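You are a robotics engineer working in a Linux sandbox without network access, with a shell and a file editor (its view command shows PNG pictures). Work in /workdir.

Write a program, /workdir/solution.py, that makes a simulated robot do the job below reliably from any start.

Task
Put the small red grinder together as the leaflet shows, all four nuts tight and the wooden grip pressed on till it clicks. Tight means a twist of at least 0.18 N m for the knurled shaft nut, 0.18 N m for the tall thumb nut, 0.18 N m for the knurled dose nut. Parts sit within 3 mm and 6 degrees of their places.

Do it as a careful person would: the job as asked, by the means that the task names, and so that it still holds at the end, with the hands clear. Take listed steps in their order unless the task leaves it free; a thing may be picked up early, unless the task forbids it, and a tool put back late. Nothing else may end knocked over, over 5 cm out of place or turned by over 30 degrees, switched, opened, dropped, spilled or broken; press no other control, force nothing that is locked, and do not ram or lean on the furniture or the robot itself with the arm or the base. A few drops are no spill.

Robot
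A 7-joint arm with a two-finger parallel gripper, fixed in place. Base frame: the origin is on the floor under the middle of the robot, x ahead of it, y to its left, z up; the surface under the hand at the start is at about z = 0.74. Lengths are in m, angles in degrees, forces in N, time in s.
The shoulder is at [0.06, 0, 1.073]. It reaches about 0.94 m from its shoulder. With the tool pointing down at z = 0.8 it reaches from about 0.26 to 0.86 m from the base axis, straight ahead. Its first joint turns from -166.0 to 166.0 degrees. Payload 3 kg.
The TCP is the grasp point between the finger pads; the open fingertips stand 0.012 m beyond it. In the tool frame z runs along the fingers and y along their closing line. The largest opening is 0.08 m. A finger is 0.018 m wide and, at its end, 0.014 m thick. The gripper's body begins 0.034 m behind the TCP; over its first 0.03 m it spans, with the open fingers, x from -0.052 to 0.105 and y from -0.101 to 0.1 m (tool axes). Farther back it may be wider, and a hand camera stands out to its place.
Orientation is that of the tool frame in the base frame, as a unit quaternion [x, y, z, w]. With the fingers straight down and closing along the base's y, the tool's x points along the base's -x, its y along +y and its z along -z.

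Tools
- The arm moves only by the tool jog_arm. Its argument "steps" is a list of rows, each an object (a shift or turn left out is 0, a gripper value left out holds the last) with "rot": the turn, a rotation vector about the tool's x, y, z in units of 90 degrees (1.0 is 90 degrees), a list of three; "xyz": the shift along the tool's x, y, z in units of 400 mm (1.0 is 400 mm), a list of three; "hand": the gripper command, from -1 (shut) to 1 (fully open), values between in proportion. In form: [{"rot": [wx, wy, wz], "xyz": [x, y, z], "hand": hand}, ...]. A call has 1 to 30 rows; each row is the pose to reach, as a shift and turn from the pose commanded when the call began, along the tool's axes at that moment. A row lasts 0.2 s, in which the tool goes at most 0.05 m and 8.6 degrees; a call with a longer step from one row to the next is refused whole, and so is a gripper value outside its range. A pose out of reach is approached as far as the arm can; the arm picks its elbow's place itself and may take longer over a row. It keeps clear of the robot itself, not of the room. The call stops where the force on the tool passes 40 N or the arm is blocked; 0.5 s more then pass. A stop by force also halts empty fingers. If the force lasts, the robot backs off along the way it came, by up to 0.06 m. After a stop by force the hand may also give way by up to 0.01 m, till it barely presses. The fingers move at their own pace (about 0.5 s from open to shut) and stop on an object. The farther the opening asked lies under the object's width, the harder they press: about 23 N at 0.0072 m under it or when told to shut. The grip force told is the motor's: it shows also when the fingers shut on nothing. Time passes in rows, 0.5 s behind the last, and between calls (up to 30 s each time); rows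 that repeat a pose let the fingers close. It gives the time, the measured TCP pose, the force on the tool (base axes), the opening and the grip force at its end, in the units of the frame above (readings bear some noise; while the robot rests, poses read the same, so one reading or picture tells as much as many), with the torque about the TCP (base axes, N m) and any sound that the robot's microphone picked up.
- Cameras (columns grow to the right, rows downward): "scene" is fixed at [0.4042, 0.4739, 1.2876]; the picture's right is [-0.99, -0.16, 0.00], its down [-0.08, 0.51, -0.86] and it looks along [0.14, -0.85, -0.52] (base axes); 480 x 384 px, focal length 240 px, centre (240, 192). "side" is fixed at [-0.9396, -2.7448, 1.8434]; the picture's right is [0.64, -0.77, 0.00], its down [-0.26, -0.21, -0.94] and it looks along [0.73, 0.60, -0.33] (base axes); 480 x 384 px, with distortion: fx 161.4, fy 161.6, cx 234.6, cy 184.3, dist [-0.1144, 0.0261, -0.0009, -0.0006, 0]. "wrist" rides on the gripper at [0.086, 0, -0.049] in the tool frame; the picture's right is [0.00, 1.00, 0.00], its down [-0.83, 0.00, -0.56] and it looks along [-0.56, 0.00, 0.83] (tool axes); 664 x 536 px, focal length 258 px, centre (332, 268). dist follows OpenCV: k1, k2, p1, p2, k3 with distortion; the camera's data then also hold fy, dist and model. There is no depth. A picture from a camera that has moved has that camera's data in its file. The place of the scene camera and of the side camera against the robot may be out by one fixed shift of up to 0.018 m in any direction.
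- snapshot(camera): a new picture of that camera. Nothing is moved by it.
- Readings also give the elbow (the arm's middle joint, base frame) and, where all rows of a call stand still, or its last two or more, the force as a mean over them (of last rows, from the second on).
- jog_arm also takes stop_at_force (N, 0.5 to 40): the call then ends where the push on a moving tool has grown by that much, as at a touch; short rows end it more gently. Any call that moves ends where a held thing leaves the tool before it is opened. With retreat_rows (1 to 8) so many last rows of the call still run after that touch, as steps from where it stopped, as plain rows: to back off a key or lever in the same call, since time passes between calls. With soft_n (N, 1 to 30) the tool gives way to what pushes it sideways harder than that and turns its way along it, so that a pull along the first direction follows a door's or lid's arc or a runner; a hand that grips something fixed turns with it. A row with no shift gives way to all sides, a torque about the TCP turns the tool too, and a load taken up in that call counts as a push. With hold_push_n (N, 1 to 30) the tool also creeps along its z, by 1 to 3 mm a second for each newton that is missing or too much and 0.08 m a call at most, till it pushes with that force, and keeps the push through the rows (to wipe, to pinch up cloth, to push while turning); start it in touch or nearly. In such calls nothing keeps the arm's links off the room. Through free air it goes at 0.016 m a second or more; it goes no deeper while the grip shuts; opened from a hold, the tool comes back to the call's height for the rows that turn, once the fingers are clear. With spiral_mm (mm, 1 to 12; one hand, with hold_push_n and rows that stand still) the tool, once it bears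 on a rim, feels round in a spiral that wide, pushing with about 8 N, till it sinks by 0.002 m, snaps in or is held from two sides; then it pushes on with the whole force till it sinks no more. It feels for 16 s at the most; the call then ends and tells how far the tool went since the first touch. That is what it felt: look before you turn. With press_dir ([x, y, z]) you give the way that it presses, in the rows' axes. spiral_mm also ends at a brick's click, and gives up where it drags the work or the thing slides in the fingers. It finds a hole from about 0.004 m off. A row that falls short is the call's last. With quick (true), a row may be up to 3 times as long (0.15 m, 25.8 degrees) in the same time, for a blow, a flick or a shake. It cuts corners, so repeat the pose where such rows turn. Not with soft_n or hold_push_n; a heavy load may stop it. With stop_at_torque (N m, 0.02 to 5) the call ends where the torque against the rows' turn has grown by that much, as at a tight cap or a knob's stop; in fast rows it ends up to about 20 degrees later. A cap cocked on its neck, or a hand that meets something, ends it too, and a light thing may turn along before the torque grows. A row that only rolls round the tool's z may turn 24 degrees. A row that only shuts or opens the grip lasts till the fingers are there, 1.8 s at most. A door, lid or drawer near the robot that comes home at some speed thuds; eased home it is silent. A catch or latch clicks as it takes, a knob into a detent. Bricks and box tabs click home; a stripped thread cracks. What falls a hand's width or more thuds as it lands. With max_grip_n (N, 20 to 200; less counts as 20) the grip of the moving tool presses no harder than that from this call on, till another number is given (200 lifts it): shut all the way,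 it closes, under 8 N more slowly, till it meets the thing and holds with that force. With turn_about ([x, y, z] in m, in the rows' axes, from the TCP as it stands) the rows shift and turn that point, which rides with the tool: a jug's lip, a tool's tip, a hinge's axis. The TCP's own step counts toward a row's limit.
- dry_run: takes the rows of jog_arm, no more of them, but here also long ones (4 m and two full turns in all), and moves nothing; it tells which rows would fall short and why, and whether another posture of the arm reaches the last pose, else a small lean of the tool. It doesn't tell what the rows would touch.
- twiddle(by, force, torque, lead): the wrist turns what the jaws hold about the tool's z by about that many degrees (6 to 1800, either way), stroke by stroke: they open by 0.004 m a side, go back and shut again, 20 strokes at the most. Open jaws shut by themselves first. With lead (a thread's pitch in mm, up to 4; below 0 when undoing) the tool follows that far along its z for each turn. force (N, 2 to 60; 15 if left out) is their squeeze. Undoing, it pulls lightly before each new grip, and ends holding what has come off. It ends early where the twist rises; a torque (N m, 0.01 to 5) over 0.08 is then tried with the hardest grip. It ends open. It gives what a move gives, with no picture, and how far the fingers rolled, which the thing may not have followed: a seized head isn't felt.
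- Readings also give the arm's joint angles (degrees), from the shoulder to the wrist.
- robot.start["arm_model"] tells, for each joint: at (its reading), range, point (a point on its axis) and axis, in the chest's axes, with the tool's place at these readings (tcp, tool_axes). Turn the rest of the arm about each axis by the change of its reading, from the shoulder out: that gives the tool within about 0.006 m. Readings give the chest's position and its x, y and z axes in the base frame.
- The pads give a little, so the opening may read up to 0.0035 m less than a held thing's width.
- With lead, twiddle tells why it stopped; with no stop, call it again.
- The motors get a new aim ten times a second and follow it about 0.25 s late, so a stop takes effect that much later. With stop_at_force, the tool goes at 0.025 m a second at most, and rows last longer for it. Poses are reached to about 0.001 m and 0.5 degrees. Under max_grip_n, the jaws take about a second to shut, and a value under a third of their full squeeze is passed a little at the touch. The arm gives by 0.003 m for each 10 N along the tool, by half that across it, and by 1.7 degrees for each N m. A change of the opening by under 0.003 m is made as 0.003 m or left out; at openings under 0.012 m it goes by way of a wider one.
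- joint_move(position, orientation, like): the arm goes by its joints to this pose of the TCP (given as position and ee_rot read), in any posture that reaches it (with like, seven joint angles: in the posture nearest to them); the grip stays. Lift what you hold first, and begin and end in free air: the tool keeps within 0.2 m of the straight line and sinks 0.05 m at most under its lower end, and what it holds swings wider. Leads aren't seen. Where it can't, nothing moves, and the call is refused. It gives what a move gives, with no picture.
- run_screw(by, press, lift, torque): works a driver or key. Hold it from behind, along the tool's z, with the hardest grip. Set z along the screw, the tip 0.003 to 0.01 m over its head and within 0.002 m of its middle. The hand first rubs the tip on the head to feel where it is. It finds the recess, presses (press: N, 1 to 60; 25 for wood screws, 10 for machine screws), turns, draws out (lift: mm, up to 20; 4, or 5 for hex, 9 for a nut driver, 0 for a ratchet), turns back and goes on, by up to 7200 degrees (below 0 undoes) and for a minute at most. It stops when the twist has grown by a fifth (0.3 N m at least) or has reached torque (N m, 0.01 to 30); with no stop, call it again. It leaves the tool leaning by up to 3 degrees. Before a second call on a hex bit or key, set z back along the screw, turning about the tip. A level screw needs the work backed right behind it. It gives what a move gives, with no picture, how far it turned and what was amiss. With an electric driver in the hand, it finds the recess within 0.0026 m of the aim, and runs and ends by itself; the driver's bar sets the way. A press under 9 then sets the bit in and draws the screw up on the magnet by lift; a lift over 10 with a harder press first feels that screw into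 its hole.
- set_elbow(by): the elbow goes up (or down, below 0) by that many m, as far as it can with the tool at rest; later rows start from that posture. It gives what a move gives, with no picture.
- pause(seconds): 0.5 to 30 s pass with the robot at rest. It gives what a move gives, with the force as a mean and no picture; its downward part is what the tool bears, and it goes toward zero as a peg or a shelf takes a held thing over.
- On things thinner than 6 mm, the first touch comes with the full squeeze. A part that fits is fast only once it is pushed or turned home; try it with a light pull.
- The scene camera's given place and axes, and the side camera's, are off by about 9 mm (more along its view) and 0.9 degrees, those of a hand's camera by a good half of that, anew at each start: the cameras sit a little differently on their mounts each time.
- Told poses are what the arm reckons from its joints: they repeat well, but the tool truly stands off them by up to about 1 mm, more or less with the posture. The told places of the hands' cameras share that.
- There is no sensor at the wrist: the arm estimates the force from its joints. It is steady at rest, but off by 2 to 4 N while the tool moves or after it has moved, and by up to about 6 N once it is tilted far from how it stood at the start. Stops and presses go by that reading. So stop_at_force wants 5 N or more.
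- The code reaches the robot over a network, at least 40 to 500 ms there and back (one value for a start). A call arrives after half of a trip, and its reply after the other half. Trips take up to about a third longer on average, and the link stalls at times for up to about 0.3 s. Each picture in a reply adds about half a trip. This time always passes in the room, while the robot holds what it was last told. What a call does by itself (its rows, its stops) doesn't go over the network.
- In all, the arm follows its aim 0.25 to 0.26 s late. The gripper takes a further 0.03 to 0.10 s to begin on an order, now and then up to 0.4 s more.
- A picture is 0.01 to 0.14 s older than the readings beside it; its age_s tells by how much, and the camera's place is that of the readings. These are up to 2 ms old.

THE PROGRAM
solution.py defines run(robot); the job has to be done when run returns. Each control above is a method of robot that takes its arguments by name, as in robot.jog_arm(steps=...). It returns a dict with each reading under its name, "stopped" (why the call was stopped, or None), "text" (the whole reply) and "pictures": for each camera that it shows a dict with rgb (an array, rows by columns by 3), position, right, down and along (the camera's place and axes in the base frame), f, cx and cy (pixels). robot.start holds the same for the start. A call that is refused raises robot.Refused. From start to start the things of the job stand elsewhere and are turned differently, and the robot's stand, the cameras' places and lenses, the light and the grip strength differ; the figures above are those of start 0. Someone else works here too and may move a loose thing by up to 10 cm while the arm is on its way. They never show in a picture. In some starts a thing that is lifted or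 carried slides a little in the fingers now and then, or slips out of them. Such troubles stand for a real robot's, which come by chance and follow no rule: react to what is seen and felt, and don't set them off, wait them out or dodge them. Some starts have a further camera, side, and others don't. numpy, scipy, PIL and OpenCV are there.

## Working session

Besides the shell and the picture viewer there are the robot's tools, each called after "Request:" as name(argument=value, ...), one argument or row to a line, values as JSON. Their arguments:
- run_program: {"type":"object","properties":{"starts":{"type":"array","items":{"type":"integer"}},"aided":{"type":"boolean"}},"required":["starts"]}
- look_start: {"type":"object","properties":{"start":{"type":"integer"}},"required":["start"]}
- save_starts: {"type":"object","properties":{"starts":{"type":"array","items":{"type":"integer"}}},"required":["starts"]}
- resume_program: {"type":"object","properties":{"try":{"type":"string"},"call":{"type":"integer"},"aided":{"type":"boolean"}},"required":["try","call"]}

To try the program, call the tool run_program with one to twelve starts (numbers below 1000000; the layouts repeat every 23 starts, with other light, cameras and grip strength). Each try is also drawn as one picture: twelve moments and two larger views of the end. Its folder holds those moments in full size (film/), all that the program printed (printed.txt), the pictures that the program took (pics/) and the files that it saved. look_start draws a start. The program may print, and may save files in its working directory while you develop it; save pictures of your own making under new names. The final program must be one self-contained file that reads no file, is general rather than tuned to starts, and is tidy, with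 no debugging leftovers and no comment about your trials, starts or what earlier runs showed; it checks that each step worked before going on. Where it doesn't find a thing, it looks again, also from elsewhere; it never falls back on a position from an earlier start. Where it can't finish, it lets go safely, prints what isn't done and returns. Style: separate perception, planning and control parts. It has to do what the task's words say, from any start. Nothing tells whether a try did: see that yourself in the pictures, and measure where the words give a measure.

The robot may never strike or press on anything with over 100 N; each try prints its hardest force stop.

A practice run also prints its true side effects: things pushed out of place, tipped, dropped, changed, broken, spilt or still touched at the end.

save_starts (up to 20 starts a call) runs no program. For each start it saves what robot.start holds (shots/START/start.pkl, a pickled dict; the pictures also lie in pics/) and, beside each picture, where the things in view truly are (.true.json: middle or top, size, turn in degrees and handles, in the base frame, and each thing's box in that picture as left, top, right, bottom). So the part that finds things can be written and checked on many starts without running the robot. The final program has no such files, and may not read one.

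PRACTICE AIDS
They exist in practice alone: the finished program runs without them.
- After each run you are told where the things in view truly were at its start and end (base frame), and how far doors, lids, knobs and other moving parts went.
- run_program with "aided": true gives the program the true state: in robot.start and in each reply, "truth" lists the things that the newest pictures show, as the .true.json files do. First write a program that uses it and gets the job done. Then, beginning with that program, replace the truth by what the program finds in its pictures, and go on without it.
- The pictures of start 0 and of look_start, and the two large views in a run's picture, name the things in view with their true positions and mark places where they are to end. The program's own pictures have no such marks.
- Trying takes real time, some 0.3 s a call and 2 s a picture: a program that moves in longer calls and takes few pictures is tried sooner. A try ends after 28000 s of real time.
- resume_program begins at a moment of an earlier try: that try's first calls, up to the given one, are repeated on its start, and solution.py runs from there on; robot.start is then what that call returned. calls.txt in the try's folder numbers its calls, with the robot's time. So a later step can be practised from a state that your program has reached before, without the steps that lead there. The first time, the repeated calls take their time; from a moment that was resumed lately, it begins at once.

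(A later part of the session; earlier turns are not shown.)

```bash
cd /workdir && wc -l src/*.py dev/*.py && ls runs runs/008_start11
```

```text
   247 src/a_geometry.py
   236 src/b_kit.py
   213 src/c_view.py
   230 src/d_find.py
   122 src/d_know.py
    77 src/e_chain.py
   445 src/f_plan.py
    84 src/g_arm.py
   263 src/h_fit.py
  1485 dev/_all.py
    41 dev/arm0.py
    47 dev/ba.py
    28 dev/base.py
    12 dev/build.py
    72 dev/dims.py
    29 dev/e1.py
    35 dev/e2.py
    29 dev/e3.py
    41 dev/e4.py
    23 dev/fit_body.py
    12 dev/fit_fing.py
    22 dev/fit_fix.py
    29 dev/fit_parts.py
    20 dev/lib.py
    12 dev/sheet.py
    88 dev/spy.py
    14 dev/t.py
    10 dev/t_body.py
     8 dev/t_chain.py
    25 dev/t_comp.py
    13 dev/t_false.py
    15 dev/t_find.py
    11 dev/t_map.py
    12 dev/t_ortho.py
    24 dev/t_plan.py
     8 dev/t_sheet.py
    37 dev/tri.py
    11 dev/truth.py
  4130 total
runs:
002_start1
003_start0
004_start0
005_start0
006_start0
007_start0
007_start1
007_start10
007_start11
007_start2
007_start3
007_start4
007_start5
007_start6
007_start7
007_start8
007_start9
008_start11

runs/008_start11:
calls.txt
film
film.png
log.txt
pics
printed.txt
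solution.py
trace.pkl
```

```bash
cd /workdir && cat src/a_geometry.py src/b_kit.py
```

```text
"""Assembles the small red grinder as its leaflet shows.

The file has four parts: geometry (frames, solids and the drawings of the kit), perception
(finding and measuring things with the wrist camera), planning (reach and clearance) and control
(moving the arm and fitting the parts).
"""
import copy
import functools
import itertools
from typing import NamedTuple

import cv2
import numpy as np
from scipy.spatial.transform import Rotation

MM = 0.001
DEG = np.pi / 180
X, Y, Z = np.eye(3)


# ======================================================================================
# Geometry
# ======================================================================================

def frame(position=(0, 0, 0), rotation=None):
    pose = np.eye(4)
    pose[:3, 3] = position
    if rotation is not None:
        pose[:3, :3] = rotation
    return pose


def turn(vector):
    return cv2.Rodrigues(np.asarray(vector, float))[0]


def turn_vector(rotation):
    return Rotation.from_matrix(rotation[:3, :3]).as_rotvec()


def inverse(pose):
    return frame(-pose[:3, :3].T @ pose[:3, 3], pose[:3, :3].T)


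def apply(pose, points):
    return np.asarray(points) @ pose[:3, :3].T + pose[:3, 3]


def shifted(pose, shift):
    return frame(pose[:3, 3] + shift, pose[:3, :3])


def nudged(pose, step):
    """The pose shifted by step[:3] and turned about its own origin by step[3:], in the parent's axes."""
    return frame(pose[:3, 3] + step[:3], turn(step[3:6]) @ pose[:3, :3])


def between(start, goal, shares):
    """Poses on the straight way from start (0) to goal (1)."""
    move = np.r_[goal[:3, 3] - start[:3, 3], turn_vector(goal @ inverse(start))]
    return np.array([nudged(start, share * move) for share in shares])


def apart(first, second):
    """The distance and the angle between two poses."""
    return np.linalg.norm(first[:3, 3] - second[:3, 3]), np.linalg.norm(turn_vector(inverse(first) @ second))


def unit(vectors):
    vectors = np.asarray(vectors, float)
    return vectors / (np.linalg.norm(vectors, axis=-1, keepdims=True) + 1e-12)


def wrap(angle):
    return (angle + np.pi) % (2 * np.pi) - np.pi


def heading(vector):
    return float(np.arctan2(vector[1], vector[0]))


def level(angle):
    return np.array([np.cos(angle), np.sin(angle), 0.0])


def line_points(start, end, step):
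    count = int(np.clip(np.linalg.norm(end - start) / step, 1, 40))
    share = (np.arange(count)[:, None] + 0.5) / count
    return start + share * (end - start), np.tile(unit(end - start), (count, 1))


class Round:
    """A cylinder, cone or tube along z, given in mm; radius and bore may be (bottom, top) pairs."""

    def __init__(self, z0, z1, radius, bore=0.0, at=(0, 0), gap=0.0, rims="bt"):
        self.z = np.array([z0, z1]) * MM
        self.radius = np.ones(2) * radius * MM
        self.bore = np.ones(2) * bore * MM
        self.at = np.array([at[0], at[1], 0.0]) * MM
        self.gap = gap * DEG
        self.rims = rims

    def circle(self, radius, z, step):
        count = int(np.clip(2 * np.pi * radius / step, 10, 90))
        angle = self.gap + (np.arange(count) + 0.5) * 2 * (np.pi - self.gap) / count
        cos, sin = np.cos(angle), np.sin(angle)
        return self.at + np.c_[radius * cos, radius * sin, 0 * cos + z], np.c_[-sin, cos, 0 * cos]

    def outline(self, eye, step):
        """Points and directions of the edges that may show from the eye."""
        found = [self.circle(radii[end], self.z[end], step) for end in (0, 1) if "bt"[end] in self.rims
                 for radii in (self.radius, self.bore) if radii[end] > 0]
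        eye = eye - self.at
        slope = (self.radius[1] - self.radius[0]) / (self.z[1] - self.z[0])
        cosine = (self.radius[0] + slope * (eye[2] - self.z[0])) / (np.hypot(eye[0], eye[1]) + 1e-9)
        if abs(cosine) < 0.95 and self.z[1] - self.z[0] > 2.5 * MM:
            for side in (-1, 1):
                angle = heading(eye) + side * np.arccos(cosine)
                if abs(wrap(angle)) >= self.gap:
                    ends = self.at + self.radius[:, None] * level(angle) + self.z[:, None] * Z
                    found.append(line_points(ends[0], ends[1], step))
        return found

    def distance(self, points):
        """About how far the points are outside the solid (below 0 inside)."""
        local = points - self.at
        rho = np.hypot(local[..., 0], local[..., 1])
        share = np.clip((local[..., 2] - self.z[0]) / (self.z[1] - self.z[0]), 0, 1)
        across = rho - (self.radius[0] + share * (self.radius[1] - self.radius[0]))
        if self.bore.any():
            across = np.maximum(across, self.bore[0] + share * (self.bore[1] - self.bore[0]) - rho)
        if self.gap:
            across = np.maximum(across, rho * (self.gap - np.abs(np.arctan2(local[..., 1], local[..., 0]))))
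        along = np.maximum(self.z[0] - local[..., 2], local[..., 2] - self.z[1])
        return np.where((across > 0) & (along > 0), np.hypot(across, along), np.maximum(across, along))

    def skin(self, step):
        """Points all over the surface."""
        corners = np.array([[self.bore[0], self.z[0]], [self.radius[0], self.z[0]],
                            [self.radius[1], self.z[1]], [self.bore[1], self.z[1]], [self.bore[0], self.z[0]]])
        rings = []
        for start, end in zip(corners, corners[1:]):
            for radius, z in np.linspace(start, end, int(np.linalg.norm(end - start) / step) + 2)[:-1]:
                angle = np.linspace(self.gap, 2 * np.pi - self.gap, int(2 * np.pi * radius / step) + 2)
                rings.append(np.c_[radius * np.cos(angle), radius * np.sin(angle), 0 * angle + z])
        return self.at + np.vstack(rings)

    def hull(self):
        angle = np.linspace(0, 2 * np.pi, 24, endpoint=False)
        return self.at + np.vstack([np.c_[radius * np.cos(angle), radius * np.sin(angle), 0 * angle + z]
                                    for radius, z in zip(self.radius, self.z)])

    def bounds(self):
        reach = self.radius.max()
        return self.at + [-reach, -reach, self.z[0]], self.at + [reach, reach, self.z[1]]

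    def hides(self, points, eye):
        enter, leave = box_crossing(points, eye, *self.bounds())
        hidden = np.zeros(len(points), bool)
        near = np.flatnonzero(enter < leave)
        if len(near):
            count = 40 if self.bore.any() else 12
            share = enter[near, None] + (leave - enter)[near, None] * np.linspace(0.02, 0.98, count)
            samples = points[near, None] + share[..., None] * (eye - points[near, None])
            hidden[near] = (self.distance(samples) < -0.15 * MM).any(axis=1)
        return hidden


class Block:
    """A box given in mm by its x, y and z spans, then turned by pitch degrees about y and yaw about z."""

    def __init__(self, xs, ys, zs, yaw=0.0, pitch=0.0, edges="xyz"):
        self.edges = edges
        self.low, self.high = np.sort(np.array([xs, ys, zs], float) * MM).T
        self.axes = turn(Z * yaw * DEG) @ turn(Y * pitch * DEG)

    def outline(self, eye, step):
        found = []
        for axis in range(3):
            if "xyz"[axis] not in self.edges or self.high[axis] - self.low[axis] < 2.5 * MM:
                continue
            for first, second in itertools.product((self.low, self.high), repeat=2):
                start = self.low.copy()
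                start[axis - 1], start[axis - 2] = first[axis - 1], second[axis - 2]
                end = start.copy()
                end[axis] = self.high[axis]
                found.append(line_points(self.axes @ start, self.axes @ end, step))
        return found

    def distance(self, points):
        local = points @ self.axes
        outside = np.maximum(self.low - local, local - self.high)
        return np.linalg.norm(np.maximum(outside, 0), axis=-1) + np.minimum(outside.max(axis=-1), 0)

    def skin(self, step):
        ticks = [np.linspace(low, high, int((high - low) / step) + 2) for low, high in zip(self.low, self.high)]
        faces = [np.meshgrid(*(tick[[0, -1]] if index == axis else tick for index, tick in enumerate(ticks)))
                 for axis in range(3)]
        return np.vstack([np.stack(face, axis=-1).reshape(-1, 3) for face in faces]) @ self.axes.T

    def hull(self):
        return np.array(list(itertools.product(*zip(self.low, self.high)))) @ self.axes.T

    def bounds(self):
        return self.hull().min(axis=0), self.hull().max(axis=0)

    def hides(self, points, eye):
        enter, leave = box_crossing(points @ self.axes, eye @ self.axes,
                                    self.low + 0.15 * MM, self.high - 0.15 * MM)
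        return enter < leave


def box_crossing(points, eye, low, high):
    """Where the lines from the points (0) to the eye (1) enter and leave a box."""
    way = eye - points + 1e-12
    first, second = (low - points) / way, (high - points) / way
    return np.maximum(np.minimum(first, second).max(axis=1), 0), np.minimum(np.maximum(first, second).min(axis=1), 1)


class Shape:
    """A thing made of solids."""

    def __init__(self, *solids):
        self.solids = solids
        lows, highs = zip(*(solid.bounds() for solid in solids))
        self.low, self.high = np.min(lows, axis=0), np.max(highs, axis=0)
        self.middle = (self.low + self.high) / 2
        self.span = float(np.linalg.norm(self.high - self.low)) / 2

    def hides(self, points, eye):
        hidden = np.zeros(len(points), bool)
        near = np.flatnonzero(np.less(*box_crossing(points, eye, self.low, self.high)))
        for solid in self.solids if len(near) else ():
            hidden[near] |= solid.hides(points[near], eye)
        return hidden

    def outline(self, eye, step):
        points, ways = map(np.vstack, zip(*(edge for solid in self.solids for edge in solid.outline(eye, step))))
        seen = ~self.hides(points, eye)
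        return points[seen], ways[seen]

    @functools.lru_cache(maxsize=None)
    def skin(self, step):
        return np.vstack([solid.skin(step) for solid in self.solids])

    def distance(self, points):
        return np.min([solid.distance(points) for solid in self.solids], axis=0)


# The grinder's frame has its origin on the table under the burr shaft, x toward the doser and y
# toward the lever. A part's frame has its origin in the middle of its foot, z up as it is fitted.

TABLE = 0.74
PITCH = 1.25 * MM
PAD_MIDDLE = 3.4 * MM
TOP_LOW, TOP_HIGH = np.array([-260, -605]) * MM, np.array([284, 605]) * MM

# Colours against the table's: the middle and the width of log green, log red/green and log blue/green.
TINTS = {
    "black": ((-1.5, 0.04, 0.02), (0.7, 0.15, 0.15)), "steel": ((0, 0, 0.01), (1.6, 0.11, 0.13)),
    "brass": ((-0.3, 0.24, -0.78), (1.2, 0.18, 0.32)), "blue": ((-0.6, -0.35, 0.4), (1.2, 0.3, 0.3)),
    "red": ((-0.8, 1.05, -0.03), (1.2, 0.55, 0.25)), "wood": ((-0.1, 0.25, -0.34), (0.9, 0.14, 0.17)),
    "amber": ((-0.28, 0.34, -0.46), (0.8, 0.16, 0.2)), "pale blue": ((-0.1, -0.14, 0.07), (0.7, 0.09, 0.11))}


def lugs(inner, outer):
    """The two brackets by which a fixture is screwed to the table."""
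    return [solid for side in (1, -1) for solid in (
        Block((-11.5, 11.5), (side * inner, side * outer), (0, 2.6)),
        Round(2.6, 6, 4, at=(0, side * (outer - 10)), rims="b"))]


def knob(foot, top, radius):
    return Round(foot, top - 3, radius, rims="b"), Round(top - 3, top, (radius, radius - 1.5), rims="t")


def finger_blocks(inner, outer):
    """The room that the fingers sweep between two openings."""
    return [Block((-width, width), (side * (inner / 2 / MM + near), side * (outer / 2 / MM + far)), span)
            for side in (1, -1) for width, near, far, span in
            ((9, 0, 14, (-6, 12)), (10.5, 7, 21, (-19, -4)), (11, 13, 27, (-34, -16)))]


HAND = Shape(Block((-22, 22), (-102, 102), (-34, -60)), Block((-31, 31), (-103, 103), (-55, -105)),
             Block((-52, -22), (-19, 19), (-34, -80)),
             Block((24, 52), (-24, 24), (-121, -95), pitch=-34.5), Block((31, 92), (-24, 24), (-66, -100)),
             Round(-170, -105, 46), Block((-30, 30), (-92, 0), (-105, -152)))


class Hold:
    """A stretch of a thing that the fingers can pinch, in mm.

    The pads' middle goes to one of the heights, the lowest by choice, and the fingers stay above the floor.
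    It may stop short of the axis by one of the backs. Places lie off the axis, on a wall; turns is the
    number of ways round the axis that are tried.
    """

    def __init__(self, width, span, heights, floor=-99, backs=(0,), places=((0, 0),), turns=36, cost=0.0):
        self.width = width * MM
        self.span = np.array(span) * MM
        self.heights = np.array(heights) * MM
        self.floor = floor * MM
        self.backs = np.array(backs) * MM
        self.places = np.array(places) * MM
        self.turns = turns
        self.cost = cost


def wall(radius):
    return (0, radius), (0, -radius)


class Kind:
    """A kind of thing on the table.

    It has a drawing, a colour, and looks the same so many times in a turn (folds; 0 if it is round).
    texture weighs a match by how busy its faces look. A thing that rolls may lie or stand on its head.
    """

    def __init__(self, name, tint, folds, *solids, holds=(), rolls=False, reversible=False, texture=((0, 1), (1, 1))):
        self.name = name
        self.tint = tint
        self.folds = folds
        self.shape = Shape(*solids)
        self.holds = holds
        self.rolls = rolls
        self.reversible = reversible
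        self.texture = texture

    def resting(self, tilt):
        """The pose on a level top at height 0, tipped by so many degrees, its middle over the origin."""
        rotation = turn(Y * tilt * DEG)
        middle = rotation @ (self.shape.middle * Z)
        return frame((-middle[0], 0, -(self.shape.skin(2 * MM) @ rotation[2]).min()), rotation)

    def settled(self, pose):
        """The pose in which it comes to rest on the table when it is let go at the given one."""
        spot = np.r_[apply(pose, self.shape.middle)[:2], TABLE]
        if pose[2, 2] > 0.9:
            return frame(spot, turn(Z * heading(pose[:3, 0]))) @ self.resting(0)
        return frame(spot, turn(Z * heading(pose[:3, 2]))) @ self.resting(90)


class Thing:
    """A thing on the table, as last seen."""

    def __init__(self, kind, pose, loose=False):
        self.kind = kind
        self.loose = loose
        self.move(pose)

    def move(self, pose):
        self.pose = pose
        corners = apply(pose, np.vstack([solid.hull() for solid in self.shape.solids]))
        self.low, self.high = corners.min(axis=0), corners.max(axis=0)

    @property
    def shape(self):
        return self.kind.shape

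    @property
    def middle(self):
        return apply(self.pose, self.shape.middle)

    @property
    def lying(self):
        return abs(self.pose[2, 2]) < 0.7

    def versions(self):
        """The thing, and if its ends are alike, the same taken the other way up."""
        flipped = self.pose @ frame(self.shape.high[2] * Z, turn(Y * np.pi))
        return [self] + [Thing(self.kind, flipped)] * self.kind.reversible


BODY = Kind(
    "grinder body", "red", 1,
    Block((-73, 198), (-73.7, 73.7), (0, 16)),
    Round(16, 133, 66, rims="b"), Round(133, 145, 66.8),
    Round(145, 160, 4.7, rims="b"), Round(160, 174, 3.9, rims="t"),
    *(Round(145, 189, 3.8, at=(0, side * 54)) for side in (1, -1)),
    Block((62.2, 70.2), (-14.3, 14.3), (100, 176.4)), Block((31.5, 62.2), (-10.7, 10.7), (145, 162.5)),
    Round(86, 100, 48, at=(112, 0), rims="b"), Round(100, 108, 48, bore=45.3, at=(112, 0), rims="t"),
    Round(100, 157, 4, at=(112, 0)),
    Block((103.4, 120.6), (40, 100), (85, 90)), Round(90, 102, 2.8, at=(112, 90)),
    *(Block((72, 180), (side * 51.2, side * 60.2), (16, 24), edges="x") for side in (1, -1)),
    *(Block((180, 198), (side * 52, side * 66), (16, 24), edges="") for side in (1, -1)),
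    *lugs(74, 97))
EASEL = Kind("easel", "steel", 1,
             Block((-190, 0), (-209, 209), (0, 3)), Block((-3, 0), (-209, 209), (0, 305), pitch=-30),
             *(Block((-174, -171), (side * 122, side * 127), (-55, 163), pitch=17, edges="") for side in (1, -1)))
RACK = Kind("rack", "wood", 2, Block((-19.5, 19.5), (-105, 105), (0, 10.3)), *lugs(105, 127),
            *(Round(10.3, 20, 3, at=(0, 55 * place), rims="") for place in (-1.5, -0.5, 0.5, 1.5)))
STAND = Kind("ring stand", "wood", 2, Round(0, 16, 36, bore=22), *lugs(35, 56))
CARRIER = Kind("burr carrier", "steel", 3, Round(0, 8, 25.5), Round(8, 15, 12, bore=4.8),
               *(Block((25, 28.5), (-2, 2), (0, 8), yaw=30 + 120 * lug) for lug in range(3)),
               holds=[Hold(24, (8, 15), [17], floor=8), Hold(51, (0, 8), [9], floor=0, cost=0.5)],
               texture=((0.5, 0.75), (1.15, 0.5)))
RING = Kind("burr ring", "steel", 0, Round(0, 9, 25, bore=12.8),
            holds=[Hold(50, (0, 9), [9, 12.5], floor=0)], texture=((0.45, 0.65), (0.4, 1.4)))
SHAFT_NUT = Kind("shaft nut", "brass", 0, Round(0, 14, 15, bore=4.1), holds=[Hold(30, (0, 14), [10, 16], floor=0)])
SPRING = Kind("spring", "blue", 0, Round(0, 22, 7, bore=5), rolls=True, reversible=True,
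              holds=[Hold(14, (0, 22), [12, 17, 22], backs=(0, 4, 6, 8))])
HOUSING = Kind("burr housing", "brass", 1, Round(0, 34, 36), Round(34, 50, 27, bore=23),
               *(Block((-9, 9), (side * 34, side * 64), (17, 22)) for side in (1, -1)),
               *(Round(22, 22.05, 4.3, at=(0, side * 54), rims="t") for side in (1, -1)),
               holds=[Hold(54, (34, 50), [44, 50], floor=34)])
THUMB_NUT = Kind("thumb nut", "black", 0, Round(0, 24, 8), Round(24, 38, 13), rolls=True,
                 holds=[Hold(26, (24, 38), [31, 36], backs=(0, 3)), Hold(16, (0, 24), [5, 10], backs=(0, 4), cost=1.5)])
STAR = Kind("doser star", "steel", 6, Round(0, 20, 11, bore=4.4),
            *(Block((10, 37), (-1.5, 1.5), (0, 12), yaw=30 + 60 * vane) for vane in range(6)),
            holds=[Hold(22, (12, 20), [21.5], floor=12)])
PLATE = Kind("dose plate", "brass", 0, Round(0, 3, 29), Round(3, 14, 11, bore=4.4),
             holds=[Hold(22, (3, 14), [13, 17], floor=3)])
SWEEPER = Kind("sweeper", "steel", 2, Round(0, 12, 11, bore=4.4),
               *(Block((-2, 2), (side * 10, side * 34), (0, 7)) for side in (1, -1)),
               holds=[Hold(22, (0, 12), [10, 15], floor=0)])
DOSE_NUT = Kind("dose nut", "red", 0, Round(0, 18, 14, bore=4.1), holds=[Hold(28, (0, 18), [12, 19], floor=0)])
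GLASS = Kind("doser glass", "pale blue", 1, Round(0, 78, 43, bore=40, gap=28),
             *(Block((40, 43), (-1, 1), (0, 78), yaw=side * 28) for side in (1, -1)),
             holds=[Hold(4, (0, 78), [68, 73], places=wall(41))])
GRIP = Kind("wooden grip", "wood", 0, Round(0, 14, 9, rims="b"), Round(14, 27, (9, 12), rims=""),
            Round(27, 32, (12, 11), rims=""), Round(32, 36, (11, 8), rims="t"), rolls=True,
            holds=[Hold(24, (22, 33), [27, 31], backs=(0, 3)), Hold(18, (0, 14), [1, 5], backs=(0, 4), cost=1.5)])
SMALL_LID = Kind("small lid", "steel", 0, Round(0, 6, 39, rims=""), Round(6, 9, 44), *knob(9, 30, 8),
                 holds=[Hold(16, (9, 28), [20, 26, 30], floor=9)])
HOPPER = Kind("hopper", "amber", 0, Round(0, 10, 19, bore=14, rims=""), Round(10, 20, 22, bore=14, rims=""),
              Round(20, 61, (22, 55), bore=(18, 52.5), rims=""), Round(61, 98, 55, bore=52.5, rims="t"),
              holds=[Hold(3.3, (61, 98), [88, 93], places=wall(53.4))])
GUARD = Kind("finger guard", "black", 0, Round(0, 37, 20, rims=""), Round(37, 40, 30), *knob(40, 75, 7),
             holds=[Hold(14, (40, 73), [64, 71], floor=40)])
LARGE_LID = Kind("large lid", "black", 0, Round(0, 6, 51, rims=""), Round(6, 9, 56), *knob(9, 30, 8),
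                 holds=[Hold(16, (9, 28), [20, 26, 30], floor=9)])
TRAY = Kind("grounds tray", "black", 2, Block((-56, 56), (-48, 48), (0, 2), edges=""),
            *(Block((-55, 55), (side * 47.5, side * 50), (0, 16), edges="x") for side in (1, -1)),
            *(Block((side * 55.5, side * 58), (-47, 47), (0, 16), edges="y") for side in (1, -1)),
            holds=[Hold(2.5, (2, 16), [12.5], floor=3, turns=2, cost=0.02 * (40 - abs(along)),
                        places=((along, 48.7), (along, -48.7))) for along in (-40, -25, 0, 25, 40)])


# All that is to be found besides the body and the easels, the easiest first.
INVENTORY = (TRAY, LARGE_LID, HOPPER, GLASS, SMALL_LID, HOUSING, RACK, STAND, GUARD, PLATE, CARRIER, RING, STAR,
             SWEEPER, SHAFT_NUT, DOSE_NUT, THUMB_NUT, THUMB_NUT, GRIP, SPRING, SPRING)
SEE_THROUGH = GLASS, HOPPER


class Step:
    """One part of the leaflet, in mm in the grinder's frame.

    The part meets its shaft or socket `entry` above its seat and, left to itself, stops `proud` of it.
    finish names what takes it the rest of the way. It may be let go one of the drops too high.
    """

    def __init__(self, kind, seat, entry, proud=0, finish=None, yaw=0, drops=(0, 4, 8), short=0, way=()):
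        self.kind = kind
        self.seat = frame(np.array(seat) * MM, turn(Z * yaw * DEG))
        self.entry = entry * MM
        self.offset = np.array([short, 0, proud]) * MM
        self.finish = finish
        self.drops = np.array(drops) * MM
        self.way = np.array(way) * MM

    def landing(self, body):
        return body @ shifted(self.seat, self.offset)


STEPS = (
    Step(CARRIER, (0, 0, 145), 29),
    Step(RING, (0, 0, 153), 21),
    Step(SHAFT_NUT, (0, 0, 160), 14, proud=9, finish="screw", drops=(0,)),
    *(Step(SPRING, (0, side * 54, 145), 44, drops=(0, 6, 12, 18)) for side in (1, -1)),
    Step(HOUSING, (0, 0, 145), 27, proud=5),
    *(Step(THUMB_NUT, (0, side * 54, 167), 22, proud=17, finish="screw", drops=(0,)) for side in (1, -1)),
    Step(STAR, (112, 0, 100), 57),
    Step(PLATE, (112, 0, 120), 37),
    Step(SWEEPER, (112, 0, 134), 23),
    Step(DOSE_NUT, (112, 0, 146), 11, proud=6, finish="screw", drops=(0,)),
    Step(GLASS, (112, 0, 100), 77, yaw=180),
    Step(GRIP, (112, 90, 90), 12, finish="press", drops=(0,)),
    Step(SMALL_LID, (112, 0, 172), 6),
    Step(HOPPER, (0, 0, 185), 10),
    Step(GUARD, (0, 0, 205), 78, drops=(0, 4, 8, 14)),
    Step(LARGE_LID, (0, 0, 277), 6),
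    Step(TRAY, (134, 0, 16), 8, finish="push", drops=(0,), short=34, way=((0, 0, 1.5), (58, 0, 1.5))))
```

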